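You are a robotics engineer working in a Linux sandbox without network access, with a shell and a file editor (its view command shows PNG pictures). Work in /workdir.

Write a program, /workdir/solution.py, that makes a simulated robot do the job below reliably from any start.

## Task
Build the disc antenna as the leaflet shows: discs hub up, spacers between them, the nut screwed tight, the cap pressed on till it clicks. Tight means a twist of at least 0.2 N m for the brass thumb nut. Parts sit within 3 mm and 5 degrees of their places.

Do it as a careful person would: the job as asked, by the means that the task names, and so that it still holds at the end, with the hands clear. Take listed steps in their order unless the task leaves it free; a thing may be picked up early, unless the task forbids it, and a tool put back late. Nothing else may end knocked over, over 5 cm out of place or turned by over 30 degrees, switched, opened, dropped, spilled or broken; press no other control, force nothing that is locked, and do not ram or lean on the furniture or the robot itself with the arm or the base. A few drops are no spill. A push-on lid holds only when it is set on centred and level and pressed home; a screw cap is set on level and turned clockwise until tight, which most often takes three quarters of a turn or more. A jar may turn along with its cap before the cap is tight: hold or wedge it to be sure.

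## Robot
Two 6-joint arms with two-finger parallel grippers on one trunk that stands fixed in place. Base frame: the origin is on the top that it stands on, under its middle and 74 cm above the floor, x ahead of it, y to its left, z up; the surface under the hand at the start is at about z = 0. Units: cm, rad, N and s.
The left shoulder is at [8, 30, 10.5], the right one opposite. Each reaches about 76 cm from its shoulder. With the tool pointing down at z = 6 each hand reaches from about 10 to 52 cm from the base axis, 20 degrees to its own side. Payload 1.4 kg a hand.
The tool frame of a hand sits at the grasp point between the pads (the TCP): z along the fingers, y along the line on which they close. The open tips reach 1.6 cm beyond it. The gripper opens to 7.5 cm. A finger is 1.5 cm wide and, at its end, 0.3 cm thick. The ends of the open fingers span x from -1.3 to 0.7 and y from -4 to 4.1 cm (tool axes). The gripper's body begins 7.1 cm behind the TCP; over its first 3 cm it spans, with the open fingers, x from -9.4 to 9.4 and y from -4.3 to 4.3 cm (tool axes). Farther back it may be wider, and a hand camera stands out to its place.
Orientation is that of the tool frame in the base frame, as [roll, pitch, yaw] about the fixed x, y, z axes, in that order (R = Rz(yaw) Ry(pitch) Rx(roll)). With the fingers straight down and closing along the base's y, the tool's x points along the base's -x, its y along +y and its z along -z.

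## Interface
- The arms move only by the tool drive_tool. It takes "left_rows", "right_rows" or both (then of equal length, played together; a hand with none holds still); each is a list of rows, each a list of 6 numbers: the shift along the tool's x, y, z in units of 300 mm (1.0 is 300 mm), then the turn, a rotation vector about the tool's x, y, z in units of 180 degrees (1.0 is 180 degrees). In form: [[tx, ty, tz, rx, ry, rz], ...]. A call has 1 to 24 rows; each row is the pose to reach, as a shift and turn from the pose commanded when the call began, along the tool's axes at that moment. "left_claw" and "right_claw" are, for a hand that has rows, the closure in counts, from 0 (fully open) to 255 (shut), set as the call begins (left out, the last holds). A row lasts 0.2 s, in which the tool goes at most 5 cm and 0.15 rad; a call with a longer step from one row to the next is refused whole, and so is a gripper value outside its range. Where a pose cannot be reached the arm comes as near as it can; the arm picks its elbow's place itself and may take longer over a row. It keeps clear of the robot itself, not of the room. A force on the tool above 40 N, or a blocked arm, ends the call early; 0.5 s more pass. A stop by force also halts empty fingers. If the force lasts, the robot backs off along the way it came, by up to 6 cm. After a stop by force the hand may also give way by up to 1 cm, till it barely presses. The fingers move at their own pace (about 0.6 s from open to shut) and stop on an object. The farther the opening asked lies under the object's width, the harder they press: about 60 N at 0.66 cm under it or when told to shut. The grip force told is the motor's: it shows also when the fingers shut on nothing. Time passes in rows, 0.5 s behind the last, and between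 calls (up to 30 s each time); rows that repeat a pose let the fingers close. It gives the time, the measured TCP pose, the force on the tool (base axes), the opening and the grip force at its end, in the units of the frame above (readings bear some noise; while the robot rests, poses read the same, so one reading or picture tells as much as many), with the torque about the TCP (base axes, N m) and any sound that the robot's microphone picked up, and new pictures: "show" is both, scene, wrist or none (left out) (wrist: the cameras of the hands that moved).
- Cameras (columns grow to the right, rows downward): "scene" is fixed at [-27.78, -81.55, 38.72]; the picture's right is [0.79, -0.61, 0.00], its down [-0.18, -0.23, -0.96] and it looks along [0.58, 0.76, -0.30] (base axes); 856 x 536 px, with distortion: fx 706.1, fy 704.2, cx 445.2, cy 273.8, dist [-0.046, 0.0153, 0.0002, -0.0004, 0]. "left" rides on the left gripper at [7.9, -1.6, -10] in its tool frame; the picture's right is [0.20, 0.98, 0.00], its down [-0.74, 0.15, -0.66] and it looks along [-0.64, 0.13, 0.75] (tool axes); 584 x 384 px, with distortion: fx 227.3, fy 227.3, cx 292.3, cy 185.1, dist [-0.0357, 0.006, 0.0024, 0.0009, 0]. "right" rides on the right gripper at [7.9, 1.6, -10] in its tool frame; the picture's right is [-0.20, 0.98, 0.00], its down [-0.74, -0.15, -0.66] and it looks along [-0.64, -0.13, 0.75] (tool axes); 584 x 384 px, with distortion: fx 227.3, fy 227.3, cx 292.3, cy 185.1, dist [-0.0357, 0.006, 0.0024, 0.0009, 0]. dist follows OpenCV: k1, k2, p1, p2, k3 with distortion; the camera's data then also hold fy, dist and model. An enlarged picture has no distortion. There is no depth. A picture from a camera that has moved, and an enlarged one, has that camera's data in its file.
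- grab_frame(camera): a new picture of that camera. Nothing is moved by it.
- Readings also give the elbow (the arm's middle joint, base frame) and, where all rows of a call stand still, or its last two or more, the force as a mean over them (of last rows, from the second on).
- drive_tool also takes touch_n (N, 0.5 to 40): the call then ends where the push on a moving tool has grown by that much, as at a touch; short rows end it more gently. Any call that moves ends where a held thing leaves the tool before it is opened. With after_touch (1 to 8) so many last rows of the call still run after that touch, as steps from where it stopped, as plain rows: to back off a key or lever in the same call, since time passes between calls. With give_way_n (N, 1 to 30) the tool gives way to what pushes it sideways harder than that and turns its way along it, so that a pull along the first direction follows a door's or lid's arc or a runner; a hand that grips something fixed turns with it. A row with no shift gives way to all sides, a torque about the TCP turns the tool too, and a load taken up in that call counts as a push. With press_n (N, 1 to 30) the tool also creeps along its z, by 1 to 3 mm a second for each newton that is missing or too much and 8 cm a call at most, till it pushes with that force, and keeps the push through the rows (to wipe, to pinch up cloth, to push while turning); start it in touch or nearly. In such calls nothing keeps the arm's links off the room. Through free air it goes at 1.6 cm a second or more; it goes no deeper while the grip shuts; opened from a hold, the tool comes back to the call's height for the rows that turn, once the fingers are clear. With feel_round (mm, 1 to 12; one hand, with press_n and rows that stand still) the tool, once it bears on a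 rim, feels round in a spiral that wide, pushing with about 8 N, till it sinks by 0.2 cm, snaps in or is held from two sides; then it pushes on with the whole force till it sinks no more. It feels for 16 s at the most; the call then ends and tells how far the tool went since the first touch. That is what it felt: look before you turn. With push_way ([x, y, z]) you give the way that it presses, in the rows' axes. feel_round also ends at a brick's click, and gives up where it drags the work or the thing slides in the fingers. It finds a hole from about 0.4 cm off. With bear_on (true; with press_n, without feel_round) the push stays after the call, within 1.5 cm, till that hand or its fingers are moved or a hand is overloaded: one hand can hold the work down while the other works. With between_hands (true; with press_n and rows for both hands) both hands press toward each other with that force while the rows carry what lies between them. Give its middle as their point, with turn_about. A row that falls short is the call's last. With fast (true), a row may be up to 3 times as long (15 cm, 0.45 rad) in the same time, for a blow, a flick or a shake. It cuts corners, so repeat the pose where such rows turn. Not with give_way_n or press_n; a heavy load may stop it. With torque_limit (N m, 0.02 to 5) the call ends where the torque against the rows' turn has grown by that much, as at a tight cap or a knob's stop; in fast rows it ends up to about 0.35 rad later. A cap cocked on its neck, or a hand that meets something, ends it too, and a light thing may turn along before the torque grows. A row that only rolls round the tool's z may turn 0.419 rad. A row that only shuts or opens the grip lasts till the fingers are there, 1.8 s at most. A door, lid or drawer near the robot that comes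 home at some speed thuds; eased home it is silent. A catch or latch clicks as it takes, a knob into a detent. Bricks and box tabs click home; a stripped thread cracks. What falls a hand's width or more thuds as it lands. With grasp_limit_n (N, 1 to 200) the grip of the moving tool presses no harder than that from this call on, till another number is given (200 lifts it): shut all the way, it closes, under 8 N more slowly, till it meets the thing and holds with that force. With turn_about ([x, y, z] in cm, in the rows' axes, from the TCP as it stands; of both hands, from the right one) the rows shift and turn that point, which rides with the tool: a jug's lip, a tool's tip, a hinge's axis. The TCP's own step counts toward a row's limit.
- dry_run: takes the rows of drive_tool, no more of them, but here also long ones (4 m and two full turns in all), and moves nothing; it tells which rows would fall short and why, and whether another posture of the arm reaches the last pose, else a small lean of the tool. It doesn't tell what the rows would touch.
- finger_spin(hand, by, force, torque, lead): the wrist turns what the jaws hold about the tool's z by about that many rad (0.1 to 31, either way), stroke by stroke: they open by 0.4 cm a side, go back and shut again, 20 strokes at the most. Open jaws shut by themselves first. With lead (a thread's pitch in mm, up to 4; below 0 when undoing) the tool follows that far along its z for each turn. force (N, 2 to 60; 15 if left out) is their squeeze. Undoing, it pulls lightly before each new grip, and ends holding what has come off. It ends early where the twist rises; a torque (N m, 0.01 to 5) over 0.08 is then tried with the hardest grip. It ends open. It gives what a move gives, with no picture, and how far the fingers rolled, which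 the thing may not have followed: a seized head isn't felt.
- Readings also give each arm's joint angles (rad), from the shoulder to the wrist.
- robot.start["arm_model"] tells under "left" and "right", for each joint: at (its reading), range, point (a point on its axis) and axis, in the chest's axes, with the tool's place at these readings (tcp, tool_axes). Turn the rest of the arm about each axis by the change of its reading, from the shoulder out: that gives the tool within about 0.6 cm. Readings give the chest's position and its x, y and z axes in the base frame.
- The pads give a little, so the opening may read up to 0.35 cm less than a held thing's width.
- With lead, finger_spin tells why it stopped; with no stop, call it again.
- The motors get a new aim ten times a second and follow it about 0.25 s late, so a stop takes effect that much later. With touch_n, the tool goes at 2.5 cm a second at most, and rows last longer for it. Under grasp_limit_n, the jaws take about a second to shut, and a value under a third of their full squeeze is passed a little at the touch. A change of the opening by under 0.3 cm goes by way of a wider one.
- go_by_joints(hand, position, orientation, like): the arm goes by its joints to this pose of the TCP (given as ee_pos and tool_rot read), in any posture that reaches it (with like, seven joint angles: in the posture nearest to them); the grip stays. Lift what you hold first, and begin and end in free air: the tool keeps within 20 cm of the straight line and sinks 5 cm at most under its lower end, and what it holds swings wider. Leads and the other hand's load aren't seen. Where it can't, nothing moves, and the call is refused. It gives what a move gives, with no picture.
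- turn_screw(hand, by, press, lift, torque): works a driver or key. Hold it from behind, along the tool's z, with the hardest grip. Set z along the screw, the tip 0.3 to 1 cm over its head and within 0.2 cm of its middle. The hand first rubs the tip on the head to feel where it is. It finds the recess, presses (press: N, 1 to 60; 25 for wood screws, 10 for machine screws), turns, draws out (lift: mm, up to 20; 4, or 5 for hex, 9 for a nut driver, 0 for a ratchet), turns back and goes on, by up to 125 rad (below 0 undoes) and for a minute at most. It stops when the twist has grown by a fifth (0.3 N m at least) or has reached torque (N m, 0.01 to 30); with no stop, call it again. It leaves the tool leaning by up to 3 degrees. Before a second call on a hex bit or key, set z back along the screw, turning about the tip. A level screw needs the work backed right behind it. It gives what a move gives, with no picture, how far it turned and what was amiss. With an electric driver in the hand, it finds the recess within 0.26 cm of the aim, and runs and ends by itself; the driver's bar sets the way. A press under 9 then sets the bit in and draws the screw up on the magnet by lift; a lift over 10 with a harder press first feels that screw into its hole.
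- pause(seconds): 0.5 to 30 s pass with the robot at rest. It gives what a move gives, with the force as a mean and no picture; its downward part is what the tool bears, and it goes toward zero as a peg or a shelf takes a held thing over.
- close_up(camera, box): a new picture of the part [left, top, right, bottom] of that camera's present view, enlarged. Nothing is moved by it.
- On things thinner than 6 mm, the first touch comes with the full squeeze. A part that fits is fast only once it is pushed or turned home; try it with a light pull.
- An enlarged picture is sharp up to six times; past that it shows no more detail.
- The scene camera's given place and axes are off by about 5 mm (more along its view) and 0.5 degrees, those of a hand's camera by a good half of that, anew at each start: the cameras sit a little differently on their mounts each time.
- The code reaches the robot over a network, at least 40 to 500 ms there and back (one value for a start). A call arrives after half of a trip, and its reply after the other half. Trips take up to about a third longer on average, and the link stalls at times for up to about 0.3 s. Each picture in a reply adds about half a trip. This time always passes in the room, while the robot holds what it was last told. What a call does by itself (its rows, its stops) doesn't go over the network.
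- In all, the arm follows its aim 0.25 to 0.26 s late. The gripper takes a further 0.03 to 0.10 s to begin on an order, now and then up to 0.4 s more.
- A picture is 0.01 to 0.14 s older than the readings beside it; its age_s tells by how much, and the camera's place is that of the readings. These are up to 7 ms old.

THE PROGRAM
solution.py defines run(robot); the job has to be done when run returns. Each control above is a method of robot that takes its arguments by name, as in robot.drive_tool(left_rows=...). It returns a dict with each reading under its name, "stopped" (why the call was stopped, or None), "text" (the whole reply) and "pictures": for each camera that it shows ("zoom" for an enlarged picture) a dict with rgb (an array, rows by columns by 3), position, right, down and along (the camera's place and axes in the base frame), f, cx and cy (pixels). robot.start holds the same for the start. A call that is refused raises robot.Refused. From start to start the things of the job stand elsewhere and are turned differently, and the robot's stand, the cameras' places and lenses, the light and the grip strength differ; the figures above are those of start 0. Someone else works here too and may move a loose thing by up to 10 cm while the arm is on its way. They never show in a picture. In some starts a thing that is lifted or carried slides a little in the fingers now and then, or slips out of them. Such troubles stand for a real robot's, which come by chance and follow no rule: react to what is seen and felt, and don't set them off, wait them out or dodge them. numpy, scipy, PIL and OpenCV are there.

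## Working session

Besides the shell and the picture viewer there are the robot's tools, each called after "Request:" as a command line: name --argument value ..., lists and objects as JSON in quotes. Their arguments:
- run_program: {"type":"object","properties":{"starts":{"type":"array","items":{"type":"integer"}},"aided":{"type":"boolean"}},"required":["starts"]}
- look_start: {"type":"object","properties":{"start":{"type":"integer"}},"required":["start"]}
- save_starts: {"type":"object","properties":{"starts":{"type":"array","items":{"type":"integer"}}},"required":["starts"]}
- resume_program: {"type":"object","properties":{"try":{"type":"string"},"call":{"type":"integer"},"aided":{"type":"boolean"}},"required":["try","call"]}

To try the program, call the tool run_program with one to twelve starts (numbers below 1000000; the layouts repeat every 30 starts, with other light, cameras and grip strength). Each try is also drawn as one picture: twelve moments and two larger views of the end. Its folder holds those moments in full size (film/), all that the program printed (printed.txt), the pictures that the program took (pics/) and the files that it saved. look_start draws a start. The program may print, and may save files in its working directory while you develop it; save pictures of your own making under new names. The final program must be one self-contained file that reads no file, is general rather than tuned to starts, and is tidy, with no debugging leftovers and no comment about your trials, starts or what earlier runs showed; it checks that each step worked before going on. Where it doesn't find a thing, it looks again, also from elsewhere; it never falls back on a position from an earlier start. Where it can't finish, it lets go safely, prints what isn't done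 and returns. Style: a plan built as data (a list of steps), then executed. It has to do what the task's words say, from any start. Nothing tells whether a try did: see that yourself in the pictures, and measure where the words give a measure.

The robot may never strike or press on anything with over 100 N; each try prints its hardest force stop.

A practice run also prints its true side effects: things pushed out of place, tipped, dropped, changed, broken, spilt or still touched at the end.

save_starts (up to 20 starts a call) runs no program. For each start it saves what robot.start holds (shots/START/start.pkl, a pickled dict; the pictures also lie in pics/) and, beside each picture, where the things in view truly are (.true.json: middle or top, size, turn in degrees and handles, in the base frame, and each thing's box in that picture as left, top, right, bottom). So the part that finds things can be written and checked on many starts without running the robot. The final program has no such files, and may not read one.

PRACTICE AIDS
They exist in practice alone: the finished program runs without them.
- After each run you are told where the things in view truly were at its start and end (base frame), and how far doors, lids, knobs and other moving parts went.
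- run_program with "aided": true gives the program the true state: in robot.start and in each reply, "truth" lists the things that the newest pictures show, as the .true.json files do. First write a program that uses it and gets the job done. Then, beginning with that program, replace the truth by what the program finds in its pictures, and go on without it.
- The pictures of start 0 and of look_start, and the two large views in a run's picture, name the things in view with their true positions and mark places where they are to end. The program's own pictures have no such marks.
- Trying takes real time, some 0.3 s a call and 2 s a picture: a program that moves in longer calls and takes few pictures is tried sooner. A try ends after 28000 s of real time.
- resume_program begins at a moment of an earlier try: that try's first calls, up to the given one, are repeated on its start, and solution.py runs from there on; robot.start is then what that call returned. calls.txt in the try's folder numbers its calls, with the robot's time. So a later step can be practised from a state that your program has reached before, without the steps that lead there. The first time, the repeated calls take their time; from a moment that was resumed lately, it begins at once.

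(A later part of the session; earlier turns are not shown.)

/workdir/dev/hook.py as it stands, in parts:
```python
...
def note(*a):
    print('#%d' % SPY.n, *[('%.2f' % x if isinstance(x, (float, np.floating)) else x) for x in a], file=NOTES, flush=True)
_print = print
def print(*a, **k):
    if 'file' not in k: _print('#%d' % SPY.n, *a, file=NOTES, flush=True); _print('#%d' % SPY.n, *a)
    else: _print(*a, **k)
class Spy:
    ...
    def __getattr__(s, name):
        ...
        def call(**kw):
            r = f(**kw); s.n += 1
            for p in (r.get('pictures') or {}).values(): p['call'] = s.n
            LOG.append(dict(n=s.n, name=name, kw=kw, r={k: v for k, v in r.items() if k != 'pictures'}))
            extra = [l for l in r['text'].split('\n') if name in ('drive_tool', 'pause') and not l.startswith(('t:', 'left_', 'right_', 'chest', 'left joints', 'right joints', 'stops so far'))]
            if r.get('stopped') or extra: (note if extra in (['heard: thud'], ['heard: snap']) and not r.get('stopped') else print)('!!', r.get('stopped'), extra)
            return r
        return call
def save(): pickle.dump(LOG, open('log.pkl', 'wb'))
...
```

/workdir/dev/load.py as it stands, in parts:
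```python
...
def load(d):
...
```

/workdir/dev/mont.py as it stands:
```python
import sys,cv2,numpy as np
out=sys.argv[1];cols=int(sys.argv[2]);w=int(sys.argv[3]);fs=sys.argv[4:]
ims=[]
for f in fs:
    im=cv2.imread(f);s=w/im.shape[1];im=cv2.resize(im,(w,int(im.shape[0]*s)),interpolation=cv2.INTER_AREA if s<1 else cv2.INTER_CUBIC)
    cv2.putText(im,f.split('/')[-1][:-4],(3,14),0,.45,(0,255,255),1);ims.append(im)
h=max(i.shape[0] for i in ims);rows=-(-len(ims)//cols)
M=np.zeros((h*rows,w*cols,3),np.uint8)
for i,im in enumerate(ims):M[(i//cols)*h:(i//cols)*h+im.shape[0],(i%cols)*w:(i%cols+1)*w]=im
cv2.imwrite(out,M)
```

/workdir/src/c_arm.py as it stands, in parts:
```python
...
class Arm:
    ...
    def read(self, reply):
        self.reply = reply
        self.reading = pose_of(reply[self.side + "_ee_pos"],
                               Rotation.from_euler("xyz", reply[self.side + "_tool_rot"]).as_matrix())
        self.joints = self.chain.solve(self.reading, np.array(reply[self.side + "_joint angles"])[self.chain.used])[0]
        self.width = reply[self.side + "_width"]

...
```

Request:
run_program --starts '[37,32,33,46,48,39]' --aided true

```text
start 37: the program ran to its end; ended at 183 s after 92 calls; force stops 0; side effects: none; picture: runs/031_start37/film.png
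truly, at the start (base frame, cm): antenna foot middle [18.1, 13.3, 10.4], turned -69.0 degrees; large silver disc middle [36.2, 44.7, 1.0], turned -87.0 degrees; short white spacer middle [22.8, -12.5, 1.0], turned -90.0 degrees; copper disc middle [37.8, 34.2, 1.0], turned -87.0 degrees; short white spacer middle [22.2, -18.2, 1.0], turned 134.0 degrees; gold disc middle [24.4, 45.4, 1.0], turned -87.0 degrees; long black spacer middle [22.7, -27.9, 1.4], turned -115.0 degrees; small silver disc middle [22.9, 31.6, 1.0], turned 121.0 degrees; long black spacer middle [29.4, -12.5, 1.4], turned -90.0 degrees; small silver disc middle [28.8, 38.3, 1.0], turned -87.0 degrees; long black spacer middle [28.5, -17.9, 1.4], turned -44.0 degrees; small silver disc middle [37.4, -13.5, 1.0], turned -90.0 degrees; brass thumb nut middle [37.4, -20.7, 1.1], turned -90.0 degrees; red tip cap middle [37.4, -26.9, 1.2], turned -90.0 degrees; disc tray middle [30.9, 39.7, 0.6], turned -87.0 degrees; spacer tray middle [30.6, -19.5, 0.6], turned -90.0 degrees
truly, at the end (base frame, cm): antenna foot middle [18.1, 13.3, 10.4], turned -69.0 degrees; large silver disc middle [36.2, 44.7, 1.0], turned -87.0 degrees; short white spacer middle [22.8, -12.5, 1.0], turned -90.0 degrees; copper disc middle [37.8, 34.2, 1.0], turned -87.0 degrees; short white spacer middle [22.2, -18.2, 1.0], turned 134.0 degrees; gold disc middle [24.4, 45.4, 1.0], turned -87.0 degrees; long black spacer middle [22.7, -27.9, 1.4], turned -115.0 degrees; small silver disc middle [22.9, 31.6, 1.0], turned 121.0 degrees; long black spacer middle [29.4, -12.5, 1.4], turned -90.0 degrees; small silver disc middle [28.8, 38.3, 1.0], turned -87.0 degrees; long black spacer middle [28.5, -17.9, 1.4], turned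 -44.0 degrees; small silver disc middle [37.4, -13.5, 1.0], turned -90.0 degrees; brass thumb nut middle [37.4, -20.7, 1.1], turned -90.0 degrees; red tip cap middle [37.4, -26.9, 1.2], turned -90.0 degrees; red test plug middle [20.9, -40.0, 0.6], turned 90.0 degrees; red test plug middle [20.9, -44.0, 0.6], turned 90.0 degrees
#40 find the rod with the right hand: the rod is not seen where it was
#50 find the rod with the right hand: the rod is not seen where it was
#60 find the rod with the right hand: the rod is not seen where it was
#70 find the rod with the right hand: the rod is not seen where it was
#80 find the rod with the right hand: the rod is not seen where it was
#90 find the rod with the right hand: the rod is not seen where it was
#92 Not done: find the rod with the right hand; put on the large silver disc; put on the first white spacer; put on the copper disc; put on the second white spacer; put on the gold disc; put on the first black spacer; put on the first small silver disc; put on the second black spacer; put on the second small silver disc; put on the third black spacer; put on the third small silver disc; put on the nut; screw the nut tight; press on the cap till it clicks.

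start 32: the program ran to its end; ended at 1275 s after 909 calls; force stops 2, the hardest at 43 N; side effects: none; picture: runs/031_start32/film.png
truly, at the start (base frame, cm): antenna foot middle [21.3, -12.8, 10.4], turned 173.0 degrees; large silver disc middle [30.8, 23.8, 1.0], turned -85.0 degrees; short white spacer middle [17.8, -32.5, 1.0], turned -90.0 degrees; copper disc middle [32.8, 13.4, 1.0], turned -85.0 degrees; short white spacer middle [17.8, -39.5, 1.0], turned -90.0 degrees; gold disc middle [19.0, 24.0, 1.0], turned -85.0 degrees; long black spacer middle [17.8, -46.5, 1.4], turned -90.0 degrees; small silver disc middle [19.1, 11.8, 1.0], turned -85.0 degrees; long black spacer middle [24.4, -32.5, 1.4], turned -90.0 degrees; small silver disc middle [23.6, 17.2, 1.0], turned -85.0 degrees; long black spacer middle [24.4, -39.5, 1.4], turned -90.0 degrees; small silver disc middle [34.2, -34.4, 1.0], turned -157.0 degrees; brass thumb nut middle [33.7, -40.1, 1.1], turned 156.0 degrees; red tip cap middle [32.4, -46.9, 1.2], turned -90.0 degrees; blue test lead middle [28.0, 37.5, 0.3]; spacer tray middle [25.6, -39.5, 0.6], turned -90.0 degrees
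truly, at the end (base frame, cm): antenna foot middle [20.8, -12.5, 10.4], turned 165.0 degrees; large silver disc middle [20.8, -12.5, 3.2], turned -147.0 degrees; small silver disc middle [20.8, -12.5, 14.1], turned -171.0 degrees; small silver disc middle [20.8, -12.5, 17.3], turned -129.0 degrees; brass thumb nut middle [20.8, -12.5, 18.6], turned 78.0 degrees; red tip cap middle [20.8, -12.5, 20.5], turned -7.0 degrees; blue test plug middle [15.9, 39.5, 0.6], turned 90.0 degrees; blue test plug middle [15.9, 35.5, 0.6], turned 90.0 degrees; spacer tray middle [25.6, -39.5, 0.6], turned -90.0 degrees; grey test plug middle [15.9, 41.5, 0.6], turned 90.0 degrees; blue test lead middle [28.0, 37.5, 0.3]; grey test plug middle [15.9, 45.5, 0.6], turned 90.0 degrees; grey test lead middle [28.0, 43.5, 0.3]; black test plug middle [15.9, 47.5, 0.6], turned 90.0 degrees; black test lead middle [28.1, 49.5, 0.3]; black test plug middle [15.9, 51.5, 0.6], turned 90.0 degrees
#318 !! stopped in row 21 (left hand): the force on the tool passed its limit at 43 N (the readings are from after the stop); the commanded pose is now the measured one ['stopped in row 21 (left hand): the force on the tool passed its limit at 43 N (the readings are from after the stop); the commanded pose is now the measured one']
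#318 put on the first small silver disc: the left arm did not get there: stopped in row 21 (left hand): the force on the tool passed its limit at 43 N (the readings are from after the stop); the commanded pose is now the measured one
#327 !! stopped in row 2 (left hand): the force on the tool changed by as much as was asked; the commanded pose now lies on the row's line, as far along as the tool got ["stopped in row 2 (left hand): the force on the tool changed by as much as was asked; the commanded pose now lies on the row's line, as far along as the tool got"]
#346 !! stopped in row 23 (left hand): the force on the tool passed its limit at 40 N (the readings are from after the stop); the commanded pose is now the measured one ['stopped in row 23 (left hand): the force on the tool passed its limit at 40 N (the readings are from after the stop); the commanded pose is now the measured one']
#346 put on the first small silver disc: the left arm did not get there: stopped in row 23 (left hand): the force on the tool passed its limit at 40 N (the readings are from after the stop); the commanded pose is now the measured one
#457 !! None ["left hand out of reach, approached as far as the arm can: row 1 (row 1: the arm would meet the robot's body; short by 0.5 cm and 0.017 rad)"]
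#457 put on the second small silver disc: the left arm did not get there: out of reach
#909 The antenna is built.

start 33: the program ran to its end; ended at 1669 s after 919 calls; force stops 0; side effects: none; picture: runs/031_start33/film.png
truly, at the start (base frame, cm): antenna foot middle [39.2, -9.9, 10.4], turned 137.0 degrees; large silver disc middle [40.6, 22.5, 1.0], turned -89.0 degrees; short white spacer middle [26.1, -33.9, 1.0], turned -124.0 degrees; copper disc middle [41.9, 11.9, 1.0], turned -89.0 degrees; short white spacer middle [27.5, -41.2, 1.0], turned 127.0 degrees; gold disc middle [28.9, 23.5, 1.0], turned -89.0 degrees; long black spacer middle [27.8, -46.5, 1.4], turned -90.0 degrees; small silver disc middle [28.1, 11.3, 1.0], turned -89.0 degrees; long black spacer middle [34.4, -32.5, 1.4], turned -90.0 degrees; small silver disc middle [33.0, 16.4, 1.0], turned -89.0 degrees; long black spacer middle [34.4, -39.5, 1.4], turned -90.0 degrees; small silver disc middle [42.4, -33.5, 1.0], turned -90.0 degrees; brass thumb nut middle [42.4, -39.2, 1.1], turned 176.0 degrees; red tip cap middle [41.9, -45.3, 1.2], turned 6.0 degrees; blue test lead middle [38.0, 37.5, 0.3]; spacer tray middle [35.6, -39.5, 0.6], turned -90.0 degrees
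truly, at the end (base frame, cm): antenna foot middle [39.3, -9.9, 10.4], turned 137.0 degrees; large silver disc middle [39.3, -10.0, 3.2], turned -125.0 degrees; copper disc middle [39.2, -9.9, 5.5], turned -119.0 degrees; short white spacer middle [39.2, -9.9, 6.6], turned -136.0 degrees; gold disc middle [39.3, -9.9, 7.7], turned -140.0 degrees; long black spacer middle [39.3, -10.0, 9.3], turned -30.0 degrees; small silver disc middle [39.3, -9.9, 14.1], turned -111.0 degrees; small silver disc middle [39.2, -10.0, 17.3], turned -68.0 degrees; brass thumb nut middle [39.3, -9.9, 18.6], turned 100.0 degrees; red tip cap middle [39.3, -9.9, 20.5], turned 59.0 degrees; blue test plug middle [25.9, 39.5, 0.6], turned 90.0 degrees; blue test plug middle [25.9, 35.5, 0.6], turned 90.0 degrees; grey test plug middle [25.9, 41.5, 0.6], turned 90.0 degrees; grey test plug middle [25.9, 45.5, 0.6], turned 90.0 degrees; black test plug middle [25.9, 47.5, 0.6], turned 90.0 degrees; spacer tray middle [35.6, -39.5, 0.6], turned -90.0 degrees
#614 put on the nut: the brass thumb nut does not go over the rod's tip
#919 The antenna is built.

start 46: the program ran to its end; ended at 934 s after 788 calls; force stops 5, the hardest at 53 N; side effects: none; picture: runs/031_start46/film.png
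truly, at the start (base frame, cm): antenna foot middle [42.0, 7.1, 10.4], turned 92.0 degrees; large silver disc middle [39.5, 35.3, 1.0], turned -84.0 degrees; short white spacer middle [27.5, -18.0, 1.0], turned -88.0 degrees; copper disc middle [41.7, 24.9, 1.0], turned -84.0 degrees; short white spacer middle [27.8, -24.9, 1.0], turned -88.0 degrees; gold disc middle [27.7, 35.2, 1.0], turned -84.0 degrees; long black spacer middle [28.0, -31.9, 1.4], turned -88.0 degrees; small silver disc middle [27.5, 21.1, 1.0], turned 37.0 degrees; long black spacer middle [32.5, -19.4, 1.4], turned 26.0 degrees; small silver disc middle [32.5, 28.5, 1.0], turned -84.0 degrees; long black spacer middle [34.4, -24.7, 1.4], turned -88.0 degrees; small silver disc middle [40.1, -17.6, 1.0], turned 161.0 degrees; brass thumb nut middle [42.4, -25.6, 1.1], turned -88.0 degrees; red tip cap middle [42.6, -31.8, 1.2], turned -88.0 degrees; disc tray middle [34.5, 29.9, 0.6], turned -84.0 degrees; spacer tray middle [35.6, -24.7, 0.6], turned -88.0 degrees
truly, at the end (base frame, cm): antenna foot middle [41.6, -31.5, 10.4], turned 26.0 degrees; large silver disc middle [41.6, -31.5, 3.2], turned 171.0 degrees; copper disc middle [41.6, -31.5, 5.5], turned -168.0 degrees; gold disc middle [41.6, -31.5, 7.8], turned 155.0 degrees; long black spacer middle [41.6, -31.5, 9.4], turned -81.0 degrees; small silver disc middle [41.6, -31.5, 11.0], turned -96.0 degrees; long black spacer middle [41.6, -31.5, 12.6], turned -14.0 degrees; small silver disc middle [41.6, -31.5, 14.1], turned -177.0 degrees; long black spacer middle [41.6, -31.5, 15.7], turned -134.0 degrees; small silver disc middle [41.6, -31.5, 17.3], turned 93.0 degrees; brass thumb nut middle [41.6, -31.5, 19.1], turned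 134.0 degrees; red tip cap middle [19.7, -46.0, 1.2], turned -131.0 degrees; blue test plug middle [25.9, 45.5, 0.6], turned 90.0 degrees; blue test plug middle [25.9, 49.5, 0.6], turned 90.0 degrees; grey test plug middle [25.9, 51.5, 0.6], turned 90.0 degrees; disc tray middle [34.6, 29.9, 0.6], turned -84.0 degrees
 4 (right hand): the force on the tool passed its limit at 53 N (the readings are from after the stop); the commanded pose is now the measured one']
#678 !! stopped in row 4 (right hand): the force on the tool passed its limit at 48 N (the readings are from after the stop); the commanded pose is now the measured one ['stopped in row 4 (right hand): the force on the tool passed its limit at 48 N (the readings are from after the stop); the commanded pose is now the measured one']
#685 !! stopped in row 4 (right hand): the force on the tool passed its limit at 52 N (the readings are from after the stop); the commanded pose is now the measured one ['stopped in row 4 (right hand): the force on the tool passed its limit at 52 N (the readings are from after the stop); the commanded pose is now the measured one']
#686 !! None ["right hand out of reach, approached as far as the arm can: row 1 (row 1: the arm can't take that pose from this posture; short by 0.0 cm and 0.052 rad)"]
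#694 screw the nut tight: the rod is not seen where it was
#776 screw the nut tight: the rod is not seen where it was
#779 !! stopped in row 24 (right hand): the held thing left the tool; the commanded pose is now the measured one ['stopped in row 24 (right hand): the held thing left the tool; the commanded pose is now the measured one']
#779 screw the nut tight: the right arm did not get there: stopped in row 24 (right hand): the held thing left the tool; the commanded pose is now the measured one
#782 !! None ['right hand out of reach, approached as far as the arm can: row 1 (row 1: joint 4 at its end (1 is at the shoulder); short by 1.6 cm and 0.052 rad)']
#782 screw the nut tight: the right arm did not get there: out of reach
#784 !! None ['right hand out of reach, approached as far as the arm can: row 1 (row 1: joint 4 at its end (1 is at the shoulder); short by 0.9 cm and 0.035 rad)']
#784 screw the nut tight: the right arm did not get there: out of reach
#786 !! None ['right hand out of reach, approached as far as the arm can: row 1 (row 1: joint 4 at its end (1 is at the shoulder); short by 0.7 cm and 0.035 rad)']
#786 screw the nut tight: the right arm did not get there: out of reach
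#788 !! None ['right hand out of reach, approached as far as the arm can: row 1 (row 1: joint 4 at its end (1 is at the shoulder); short by 0.7 cm and 0.017 rad)']
#788 while letting go: the right arm did not get there: out of reach
#788 Not done: screw the nut tight; press on the cap till it clicks.

start 48: the program ran to its end; ended at 1431 s after 1098 calls; force stops 0; side effects: none; picture: runs/031_start48/film.png
truly, at the start (base frame, cm): antenna foot middle [13.8, 7.2, 10.4], turned -47.0 degrees; large silver disc middle [36.2, 39.2, 1.0], turned -93.0 degrees; short white spacer middle [22.9, -16.7, 1.0], turned -93.0 degrees; copper disc middle [36.6, 28.5, 1.0], turned -93.0 degrees; short white spacer middle [23.1, -25.4, 1.0], turned -56.0 degrees; gold disc middle [24.5, 41.1, 1.0], turned -93.0 degrees; long black spacer middle [23.6, -28.9, 1.4], turned 42.0 degrees; small silver disc middle [22.8, 28.9, 1.0], turned -93.0 degrees; long black spacer middle [30.2, -19.0, 1.4], turned 67.0 degrees; small silver disc middle [28.1, 33.6, 1.0], turned -93.0 degrees; long black spacer middle [29.1, -24.0, 1.4], turned -93.0 degrees; small silver disc middle [37.4, -18.5, 1.0], turned -93.0 degrees; brass thumb nut middle [37.0, -25.7, 1.1], turned -93.0 degrees; red tip cap middle [35.0, -31.4, 1.2], turned -147.0 degrees; disc tray middle [30.4, 34.7, 0.6], turned -93.0 degrees; spacer tray middle [30.3, -24.1, 0.6], turned -93.0 degrees
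truly, at the end (base frame, cm): antenna foot middle [13.8, 7.2, 10.4], turned -48.0 degrees; large silver disc middle [13.8, 7.2, 3.2], turned 178.0 degrees; copper disc middle [13.8, 7.1, 5.5], turned -165.0 degrees; gold disc middle [13.8, 7.2, 7.7], turned 148.0 degrees; long black spacer middle [13.8, 7.1, 9.3], turned 55.0 degrees; small silver disc middle [13.9, 7.2, 10.9], turned 165.0 degrees; long black spacer middle [13.8, 7.1, 12.5], turned 159.0 degrees; small silver disc middle [13.8, 7.1, 14.1], turned 174.0 degrees; long black spacer middle [13.8, 7.1, 15.7], turned -45.0 degrees; small silver disc middle [13.8, 7.1, 17.3], turned -51.0 degrees; brass thumb nut middle [13.8, 7.2, 18.6], turned -153.0 degrees; red tip cap middle [13.8, 7.2, 20.5], turned -66.0 degrees; red test plug middle [20.9, -45.0, 0.6], turned 90.0 degrees; disc tray middle [30.4, 34.7, 0.6], turned -93.0 degrees; red test plug middle [20.9, -49.0, 0.6], turned 90.0 degrees; yellow test plug middle [20.9, -51.0, 0.6], turned 90.0 degrees
#301 put on the gold disc: the gold disc does not go over the rod's tip
#1098 The antenna is built.

start 39: the program ran to its end; ended at 1308 s after 868 calls; force stops 0; side effects: none; picture: runs/031_start39/film.png
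truly, at the start (base frame, cm): antenna foot middle [28.7, 5.8, 10.4], turned 148.0 degrees; large silver disc middle [35.0, 35.4, 1.0], turned -83.0 degrees; copper disc middle [37.4, 25.0, 1.0], turned -83.0 degrees; short white spacer middle [24.1, -25.8, 1.0], turned -91.0 degrees; gold disc middle [23.3, 35.2, 1.0], turned -83.0 degrees; long black spacer middle [24.0, -32.8, 1.4], turned -91.0 degrees; small silver disc middle [23.8, 23.0, 1.0], turned -83.0 degrees; small silver disc middle [26.2, 29.0, 1.0], turned -173.0 degrees; long black spacer middle [30.7, -25.9, 1.4], turned -91.0 degrees; small silver disc middle [38.0, -19.1, 1.0], turned 148.0 degrees; brass thumb nut middle [38.7, -27.2, 1.1], turned -91.0 degrees; red tip cap middle [38.6, -33.4, 1.2], turned -91.0 degrees; spacer tray middle [31.9, -25.9, 0.6], turned -91.0 degrees; disc tray middle [30.2, 30.0, 0.6], turned -83.0 degrees; blue test lead middle [33.0, 47.5, 0.3]; red test lead middle [33.1, -52.0, 0.3]
truly, at the end (base frame, cm): antenna foot middle [28.5, 5.3, 10.4], turned 139.0 degrees; large silver disc middle [28.5, 5.4, 3.2], turned -151.0 degrees; copper disc middle [28.4, 5.3, 5.5], turned -129.0 degrees; gold disc middle [28.5, 5.3, 7.7], turned 166.0 degrees; long black spacer middle [28.4, 5.3, 9.3], turned -10.0 degrees; small silver disc middle [28.4, 5.3, 10.9], turned -156.0 degrees; long black spacer middle [28.4, 5.3, 12.5], turned -76.0 degrees; small silver disc middle [28.4, 5.3, 14.1], turned 101.0 degrees; small silver disc middle [28.4, 5.3, 17.3], turned 164.0 degrees; brass thumb nut middle [28.4, 5.3, 18.6], turned 152.0 degrees; red tip cap middle [28.5, 5.3, 20.5], turned -25.0 degrees; blue test plug middle [20.9, 45.5, 0.6], turned 90.0 degrees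; disc tray middle [30.2, 30.0, 0.6], turned -83.0 degrees; blue test plug middle [20.9, 49.5, 0.6], turned 90.0 degrees; red test plug middle [20.9, -50.0, 0.6], turned 90.0 degrees; grey test plug middle [20.9, 51.5, 0.6], turned 90.0 degrees
#801 !! stopped in row 6 (right hand): the torque grew by the amount asked; the commanded pose is now the measured one ['stopped in row 6 (right hand): the torque grew by the amount asked; the commanded pose is now the measured one']
#807 !! stopped in row 6 (right hand): the torque grew by the amount asked; the commanded pose is now the measured one ['stopped in row 6 (right hand): the torque grew by the amount asked; the commanded pose is now the measured one']
#813 !! stopped in row 6 (right hand): the torque grew by the amount asked; the commanded pose is now the measured one ['stopped in row 6 (right hand): the torque grew by the amount asked; the commanded pose is now the measured one']
#868 The antenna is built.
```

```bash
cd /workdir; python - <<'E'
s=open('dev/hook.py').read()
a=s.index("            if r.get('stopped') or extra:"); b=s.index("            return r\n")
s=s[:a]+'''            extra = [l.split(';')[0][:150].replace('hand out of reach, approached as far as the arm can', 'OOR') for l in extra]
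            if extra: note('!!', extra)
'''+s[b:]
s=s.replace("_print('#%d' % SPY.n, *a)","_print('#%d' % SPY.n, *[str(x)[:150] for x in a])")
open('dev/hook.py','w').write(s)
E
sed -n '/===== put on the nut/,$p' runs/031_start46/notes.txt | grep -v "learn" | cut -c1-170 | head -70; grep "=====" runs/031_start33/notes.txt | tail -1
```

```text
#563 ===== put on the nut real 570 cpu 36
#565 sighting 1.29 [ 41.76 -25.65   0.4 ]
#566 inspect brass thumb nut score 0.89 [-0.62  0.02  0.21] [0.   0.12]
#566 azimuth 0 0.00 lean 40.00 []
#568 inspect brass thumb nut score 0.88 [ 0.11 -0.01 -0.01] [-0.16 -0.02]
#571 inspect brass thumb nut score 0.83 [ 0.   -0.1   0.01] [-0.02 -0.22]
#574 down [-0.02  0.09  0.06  0.05 -0.13  0.1 ]
#575 gripped 2.43 60.00
#578 held score 0.72 [0.94 0.03 1.74] [ 0.2   0.12 -0.22] [ 0.03  0.76 -0.02] 2.43
#580 held score 0.75 [0.93 0.   1.75] [-0.01 -0.02  0.01] [-0.    0.02  0.  ] 2.43
#581 on rod small silver disc score 0.76 [ 0.06  0.03 -0.02] [0.02 0.12 0.  ]
#584 on rod small silver disc score 0.75 [-0.02 -0.08  0.15] [-0.09  0.    0.  ]
#588 held score 0.74 [0.95 0.02 1.73] [ 0.01  0.02 -0.02] [-0.01  0.03  0.01] 2.43
#589 on rod small silver disc score 0.75 [-0.02  0.1   0.09] [-0.1  -0.06  0.  ]
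#590 shaft score 0.73 -0.03
#594 enter (0, 0) [ 0.13 -0.16 -0.11 -0.01 -1.33 -0.16] [ 5.65 -0.15  9.6 ]
#594 MISSED
#596 held score 0.74 [0.93 0.03 1.75] [-0.02  0.01  0.03] [-0.08 -0.    0.07] 2.43
#602 enter (0.18, 0) [ 0.14 -0.01 -0.07 -0.07 -1.22 -0.03] [7.29 0.16 9.1 ]
#602 MISSED
#604 held score 0.75 [0.94 0.01 1.73] [ 0.01 -0.02 -0.02] [ 0.09  0.03 -0.08] 2.43
#610 enter (-0.18, 0) [ 0.17 -0.13 -0.06 -0.03 -1.18 -0.16] [5.81 0.27 9.  ]
#610 MISSED
#612 held score 0.74 [0.93 0.02 1.75] [-0.01  0.01  0.02] [-0.07  0.02  0.06] 2.43
#618 enter (0, 0.18) [ 0.16  0.   -0.09  0.18 -1.15  0.06] [ 7.36 -0.05  8.3 ]
#618 MISSED
#620 held score 0.74 [0.93 0.03 1.75] [ 0.    0.01 -0.  ] [-0.05  0.02  0.04] 2.43
#626 enter (0, -0.18) [ 0.14 -0.11 -0.07 -0.32 -0.99 -0.18] [6.72 0.03 9.3 ]
#626 MISSED
#628 held score 0.74 [0.95 0.01 1.72] [ 0.02 -0.02 -0.02] [ 0.1   0.04 -0.08] 2.43
#634 enter (0.36, 0) [ 0.24  0.01 -0.1   0.1  -1.2   0.14] [ 4.78 -1.26 11.  ]
#634 MISSED
#636 held score 0.74 [0.93 0.02 1.74] [-0.01  0.01  0.02] [-0.05  0.02  0.05] 2.43
#642 enter (-0.36, 0) [ 0.01  0.01 -0.74  0.33  0.02  0.2 ] [ 7.92 -0.07  3.  ]
#643 held score 0.72 [0.94 0.01 1.74] [ 0.01 -0.01 -0.01] [ 0.05  0.02 -0.04] 2.43
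#645 lowered 2.28 2.15 [7.3, 6.7, 6.5]
#648 on rod brass thumb nut score 0.83 [-0.11  0.03  0.13] [ 0.13 -0.26  0.  ]
#649 ===== screw the nut tight real 662 cpu 39
#649 stroke right 19 40.00
#649   go via 2 room -0.7
#652 nut 0.86 disc 0.83 gap 0.57 [-0.04  0.07  0.03]
#656 nut 0.79 disc 0.78 gap 0.67 [ 0.28 -0.09  0.81]
#659 !! stopped in row 4 (right hand): the force on the tool passed its limit at 48 N (the readings are from after the stop); the commanded pose is now the measured one [
#659 twists [0.03] most 0.00 width 2.33
#662 nut 0.40 disc 0.18 gap -0.12 [-0.5  -0.63 -0.69]
#663 nut 0.81 disc 0.75 gap 0.66 [0.   0.11 0.52]
#666 !! stopped in row 4 (right hand): the force on the tool passed its limit at 48 N (the readings are from after the stop); the commanded pose is now the measured one [
#666 twists [0.04] most 0.00 width 2.30
#669 nut 0.71 disc 0.73 gap 0.59 [-0.06  0.22  0.39]
#672 !! stopped in row 4 (right hand): the force on the tool passed its limit at 53 N (the readings are from after the stop); the commanded pose is now the measured one [
#672 twists [-0.08] most 0.00 width 2.33
#675 nut 0.71 disc 0.73 gap 0.56 [-0.06  0.18  0.08]
#678 !! stopped in row 4 (right hand): the force on the tool passed its limit at 48 N (the readings are from after the stop); the commanded pose is now the measured one [
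#678 twists [0.09] most 0.00 width 2.30
#681 nut 0.81 disc 0.37 gap 0.64 [-0.   -0.56  0.92]
#682 nut 0.72 disc 0.76 gap 0.59 [-0.03 -0.22  0.21]
#685 !! stopped in row 4 (right hand): the force on the tool passed its limit at 52 N (the readings are from after the stop); the commanded pose is now the measured one [
#685 twists [-0.] most 0.00 width 2.34
#686 !! None ["right hand out of reach, approached as far as the arm can: row 1 (row 1: the arm can't take that pose from this posture; short by 0.0 cm and 0.052 rad)"]
#688 nut 0.74 disc 0.61 gap 0.56 [-0.24 -0.5  -0.22]
#690 twists [] most 0.00 width 0.00
#693 nut 0.70 disc 0.40 gap 0.45 [-0.15  0.4  -0.18]
#694 nut 0.70 disc 0.37 gap 0.45 [-0.14  0.18 -0.17]
#694 screw the nut tight: the rod is not seen where it was
#700 foot (0.5, None)
#702 foot (0.5, None)
#704 foot (0.5, None)
#706 foot (0.5, None)
#709 foot (0.5, None)
#711 foot (0.6873400807380676, array([42.19,  7.19,  1.2 ]))
#879 ===== press on the cap till it clicks real 1576 cpu 50
```

View /workdir/runs/031_start46/film.png

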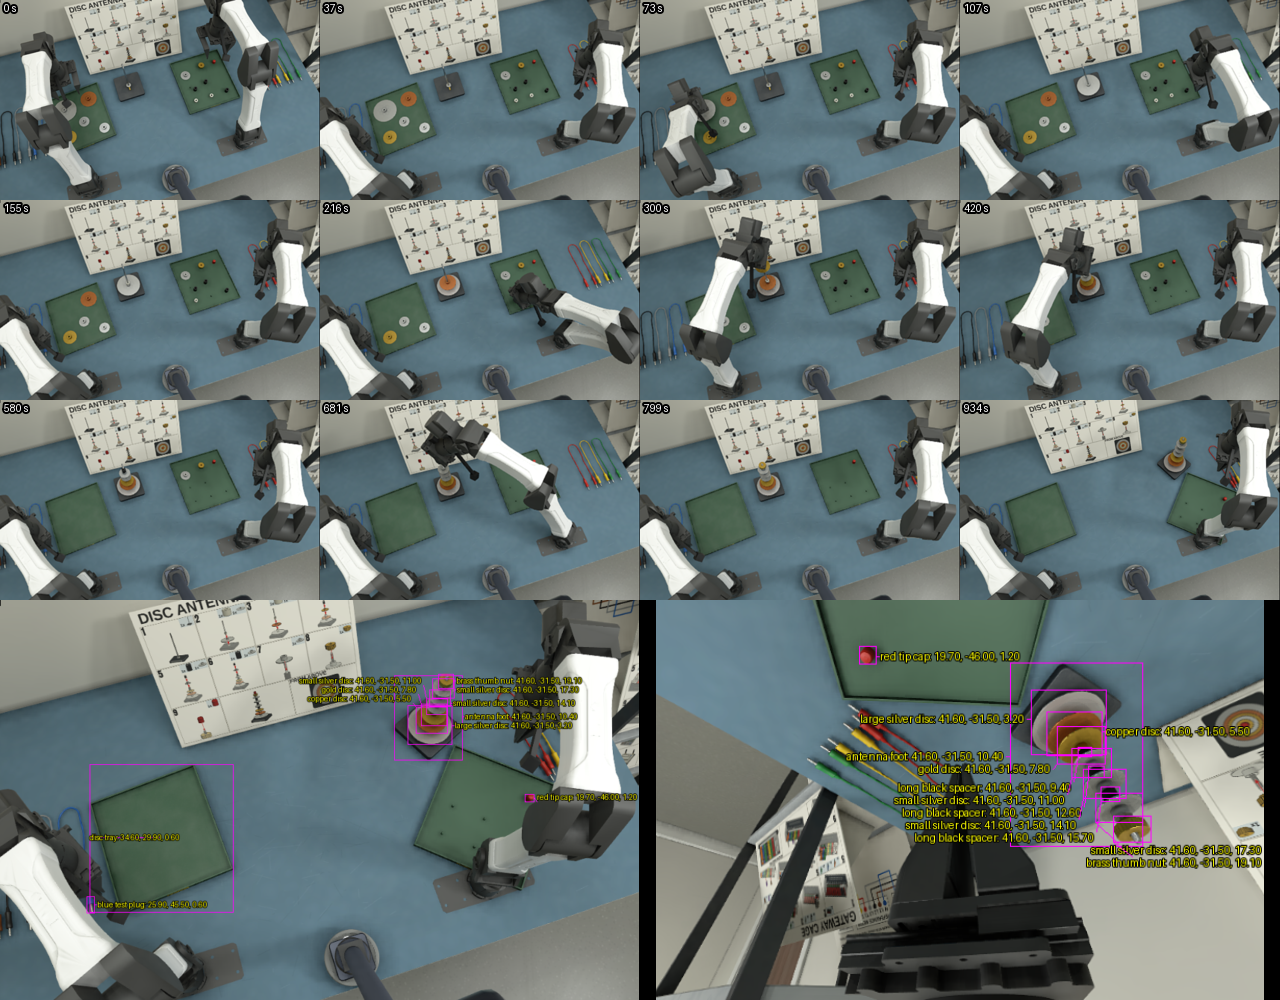

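```bash
cd /workdir && cat > dev/show.py <<'E'
import pickle,sys,numpy as np
np.set_printoptions(precision=2,suppress=True,linewidth=220)
L=pickle.load(open(sys.argv[1]+'/log.pkl','rb')); a,b=map(int,sys.argv[2:4])
for e in L:
    if a<=e['n']<=b and e['name']=='drive_tool':
        s='left' if 'left_rows' in e['kw'] else 'right'; r=e['r']
        print(e['n'],s[0],len(e['kw'][s+'_rows']),e['kw'].get(s+'_claw'),r[s+'_ee_pos'],'q',np.array(r[s+'_joint angles'])[[0,1,3,4,5,6]],'F',r[s+'_force'],'T',r[s+'_wrist_torque'],'w',r[s+'_width'],(r['stopped'] or '')[:40])
E
python dev/show.py runs/031_start46 649 666; python dev/show.py runs/031_start46 764 780; sed -n '/^#711 foot/,/^#779/p' runs/031_start46/notes.txt | grep -v learn | cut -c1-140 | head -50; R=runs/031_start46; python dev/mont.py /tmp/m.png 3 584 $R/o0588_held.jpg $R/o0589_onrod.jpg $R/o0643_held.jpg $R/o0652_nut.jpg $R/o0656_nut.jpg $R/o0662_nut.jpg
```

```text
649 r 18 248 [23.03, -38.54, 16.54] q [-0.46 -0.26  1.87  1.39  1.58  0.  ] F [3.5, -2.4, 1.9] T [-0.03, -0.04, 0.04] w 0.13 
650 r 24 126 [41.69, 7.37, 24.68] q [ 0.8   0.56  0.75  1.06  1.54 -0.04] F [-7.4, -7.5, -7.8] T [-0.01, -0.01, -0.09] w 3.8 
651 r 2 126 [41.67, 7.4, 24.69] q [ 0.8   0.56  0.75  1.06  1.54 -0.04] F [-7.6, -6.5, -7.1] T [0.01, 0.0, -0.08] w 3.8 
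653 r 3 None [41.31, 7.05, 22.39] q [ 0.81  0.51  0.92  0.98  1.56 -0.03] F [-1.9, -2.6, -4.2] T [-0.07, 0.03, 0.07] w 3.8 
654 r 2 None [41.24, 7.2, 20.99] q [ 0.81  0.48  1.02  0.9   1.55 -0.03] F [8.3, 7.9, 4.7] T [-0.04, 0.08, -0.05] w 3.8 
655 r 11 None [42.34, 7.05, 21.18] q [ 0.68  0.81  0.41  1.38  1.02 -0.81] F [-5.1, -3.5, -3.0] T [-0.01, -0.06, -0.07] w 3.8 
657 r 2 None [42.33, 6.86, 21.16] q [ 0.68  0.85  0.34  1.43  1.02 -0.82] F [-4.7, -2.5, -1.5] T [-0.02, -0.02, -0.05] w 3.8 
658 r 4 255 [42.34, 6.82, 20.96] q [ 0.68  0.84  0.36  1.42  1.01 -0.83] F [3.7, 3.1, 3.2] T [-0.1, -0.11, -0.07] w 2.47 
659 r 24 None [41.85, 7.07, 19.92] q [ 0.66  0.64  0.81  1.13  0.93 -0.82] F [-5.1, -7.8, 4.8] T [0.07, 0.08, 0.03] w 2.33 stopped in row 4 (right hand): the force
660 r 4 126 [41.78, 6.91, 19.62] q [ 0.66  0.65  0.81  1.13  0.92 -0.82] F [9.2, 5.7, 5.3] T [-0.04, 0.05, 0.01] w 3.84 
661 r 2 None [42.65, 7.51, 20.58] q [ 0.68  0.88  0.31  1.42  1.   -0.82] F [-2.6, -1.8, 1.1] T [0.1, 0.08, 0.0] w 3.86 
664 r 2 None [42.5, 6.88, 20.02] q [ 0.68  0.87  0.33  1.44  1.03 -0.82] F [2.1, 2.0, 0.0] T [0.27, -0.26, 0.03] w 3.83 
665 r 4 255 [42.15, 6.64, 19.61] q [ 0.68  0.83  0.41  1.41  1.03 -0.82] F [7.2, 5.4, 1.2] T [0.04, -0.07, -0.04] w 2.3 
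666 r 24 None [41.86, 6.74, 19.08] q [ 0.66  0.66  0.8   1.15  0.95 -0.82] F [2.7, -2.2, 11.1] T [-0.08, 0.24, 0.0] w 2.3 stopped in row 4 (right hand): the force
764 r 4 126 [40.36, 7.72, 19.65] q [0.96 0.62 0.83 1.12 2.15 0.72] F [2.6, 5.2, 3.2] T [-0.05, 0.02, 0.01] w 3.81 
765 r 20 None [41.98, 6.53, 20.02] q [ 0.65  0.63  0.83  1.12  0.93 -0.8 ] F [-6.9, -3.7, -4.4] T [-0.03, -0.05, -0.08] w 3.81 
767 r 2 None [41.77, 6.7, 19.88] q [ 0.65  0.63  0.82  1.12  0.93 -0.8 ] F [6.5, 3.1, 4.3] T [-0.04, -0.02, 0.02] w 3.81 
768 r 4 255 [41.94, 6.74, 19.86] q [ 0.65  0.64  0.81  1.13  0.93 -0.8 ] F [-8.5, -6.9, -2.3] T [0.13, -0.07, 0.01] w 2.32 
769 r 6 None [41.44, 6.82, 20.11] q [ 0.73  0.46  1.1   0.85  1.25 -0.35] F [0.5, 0.5, 0.6] T [-0.06, -0.22, 0.16] w 2.3 
770 r 6 None [40.9, 7.24, 20.11] q [0.83 0.42 1.16 0.78 1.63 0.05] F [-2.1, -6.2, -3.0] T [0.3, 0.08, 0.09] w 2.3 
771 r 5 None [40.6, 7.59, 20.03] q [0.91 0.49 1.05 0.89 1.91 0.37] F [-6.3, -11.6, -4.9] T [0.37, 0.0, 0.09] w 2.3 
772 r 5 None [40.39, 7.91, 19.78] q [0.96 0.64 0.79 1.15 2.15 0.74] F [-4.2, -10.7, -3.2] T [0.15, 0.26, 0.17] w 2.3 
773 r 4 126 [40.5, 7.75, 19.84] q [0.97 0.64 0.79 1.15 2.17 0.74] F [4.1, 5.4, 4.0] T [-0.01, 0.09, 0.03] w 3.83 
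774 r 20 None [41.96, 6.93, 20.47] q [ 0.66  0.63  0.81  1.12  0.94 -0.79] F [3.2, 3.2, 2.1] T [-0.03, -0.03, -0.11] w 3.83 
777 r 4 91 [41.87, 6.92, 20.35] q [ 0.66  0.63  0.81  1.12  0.93 -0.79] F [3.4, 3.0, 1.6] T [-0.01, 0.01, -0.03] w 4.8 
778 l 3 248 [22.31, 37.78, 16.35] q [-0.46 -0.26  1.88  1.42  1.56  0.02] F [-3.1, -0.9, -2.7] T [-0.06, 0.08, -0.06] w 0.28 
779 r 24 248 [23.81, -39.29, 18.68] q [-0.48 -0.19  1.73  1.47  1.56 -0.02] F [-2.1, 1.7, -3.7] T [-0.05, 0.03, 0.03] w 0.14 stopped in row 24 (right hand): the held
780 l 3 248 [21.82, 37.59, 16.39] q [-0.46 -0.27  1.89  1.43  1.56  0.02] F [3.1, 0.3, 2.1] T [0.06, -0.02, 0.07] w 0.28 
#711 foot (0.6873400807380676, array([42.19,  7.19,  1.2 ]))
#713 foot (0.6873400807380676, array([42.19,  7.19,  1.2 ]))
#717 on rod brass thumb nut score 0.86 [-0.51  0.39 -0.04] [ 0.14 -0.23  0.  ]
#719 on rod brass thumb nut score 0.78 [-0.02  0.18 -0.07] [0.01 0.08 0.  ]
#721 on rod brass thumb nut score 0.79 [-0.04  0.06  0.04] [ 0.17 -0.25  0.  ]
#723 on rod brass thumb nut score 0.65 [0.   0.1  0.06] [-0.09 -0.94  0.  ]
#724 stroke right 19 46.00
#724   go via 2 room -0.7
#726 nut 0.80 disc 0.78 gap 0.54 [ 0.13 -0.06 -0.  ]
#730 nut 0.69 disc 0.73 gap 0.57 [ 0.06 -0.16 -0.2 ]
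#736 twists [0.11 0.09 0.24 0.22] most 0.00 width 2.48
#739 nut 0.68 disc 0.68 gap 0.49 [ 0.03  0.3  -0.26]
#745 twists [0.12 0.08 0.17 0.06] most 0.00 width 2.46
#748 nut 0.70 disc 0.71 gap 0.49 [-0.01 -0.18 -0.14]
#754 twists [0.14 0.16 0.27 0.3 ] most 0.00 width 2.35
#757 nut 0.64 disc 0.72 gap 0.46 [-0.02 -0.17 -0.17]
#763 twists [0.17 0.17 0.19 0.3 ] most 0.00 width 2.32
#766 nut 0.71 disc 0.69 gap 0.42 [ 0.02  0.27 -0.16]
#772 twists [0.16 0.15 0.24 0.35] most 0.00 width 2.30
#775 nut 0.68 disc 0.43 gap 0.37 [-0.06  0.13 -0.2 ]
#776 nut 0.70 disc 0.53 gap 0.41 [-0.   0.1 -0.1]
#776 screw the nut tight: the rod is not seen where it was
#779 !! stopped in row 24 (right hand): the held thing left the tool; the commanded pose is now the measured one ['stopped in row 24 (right 
```

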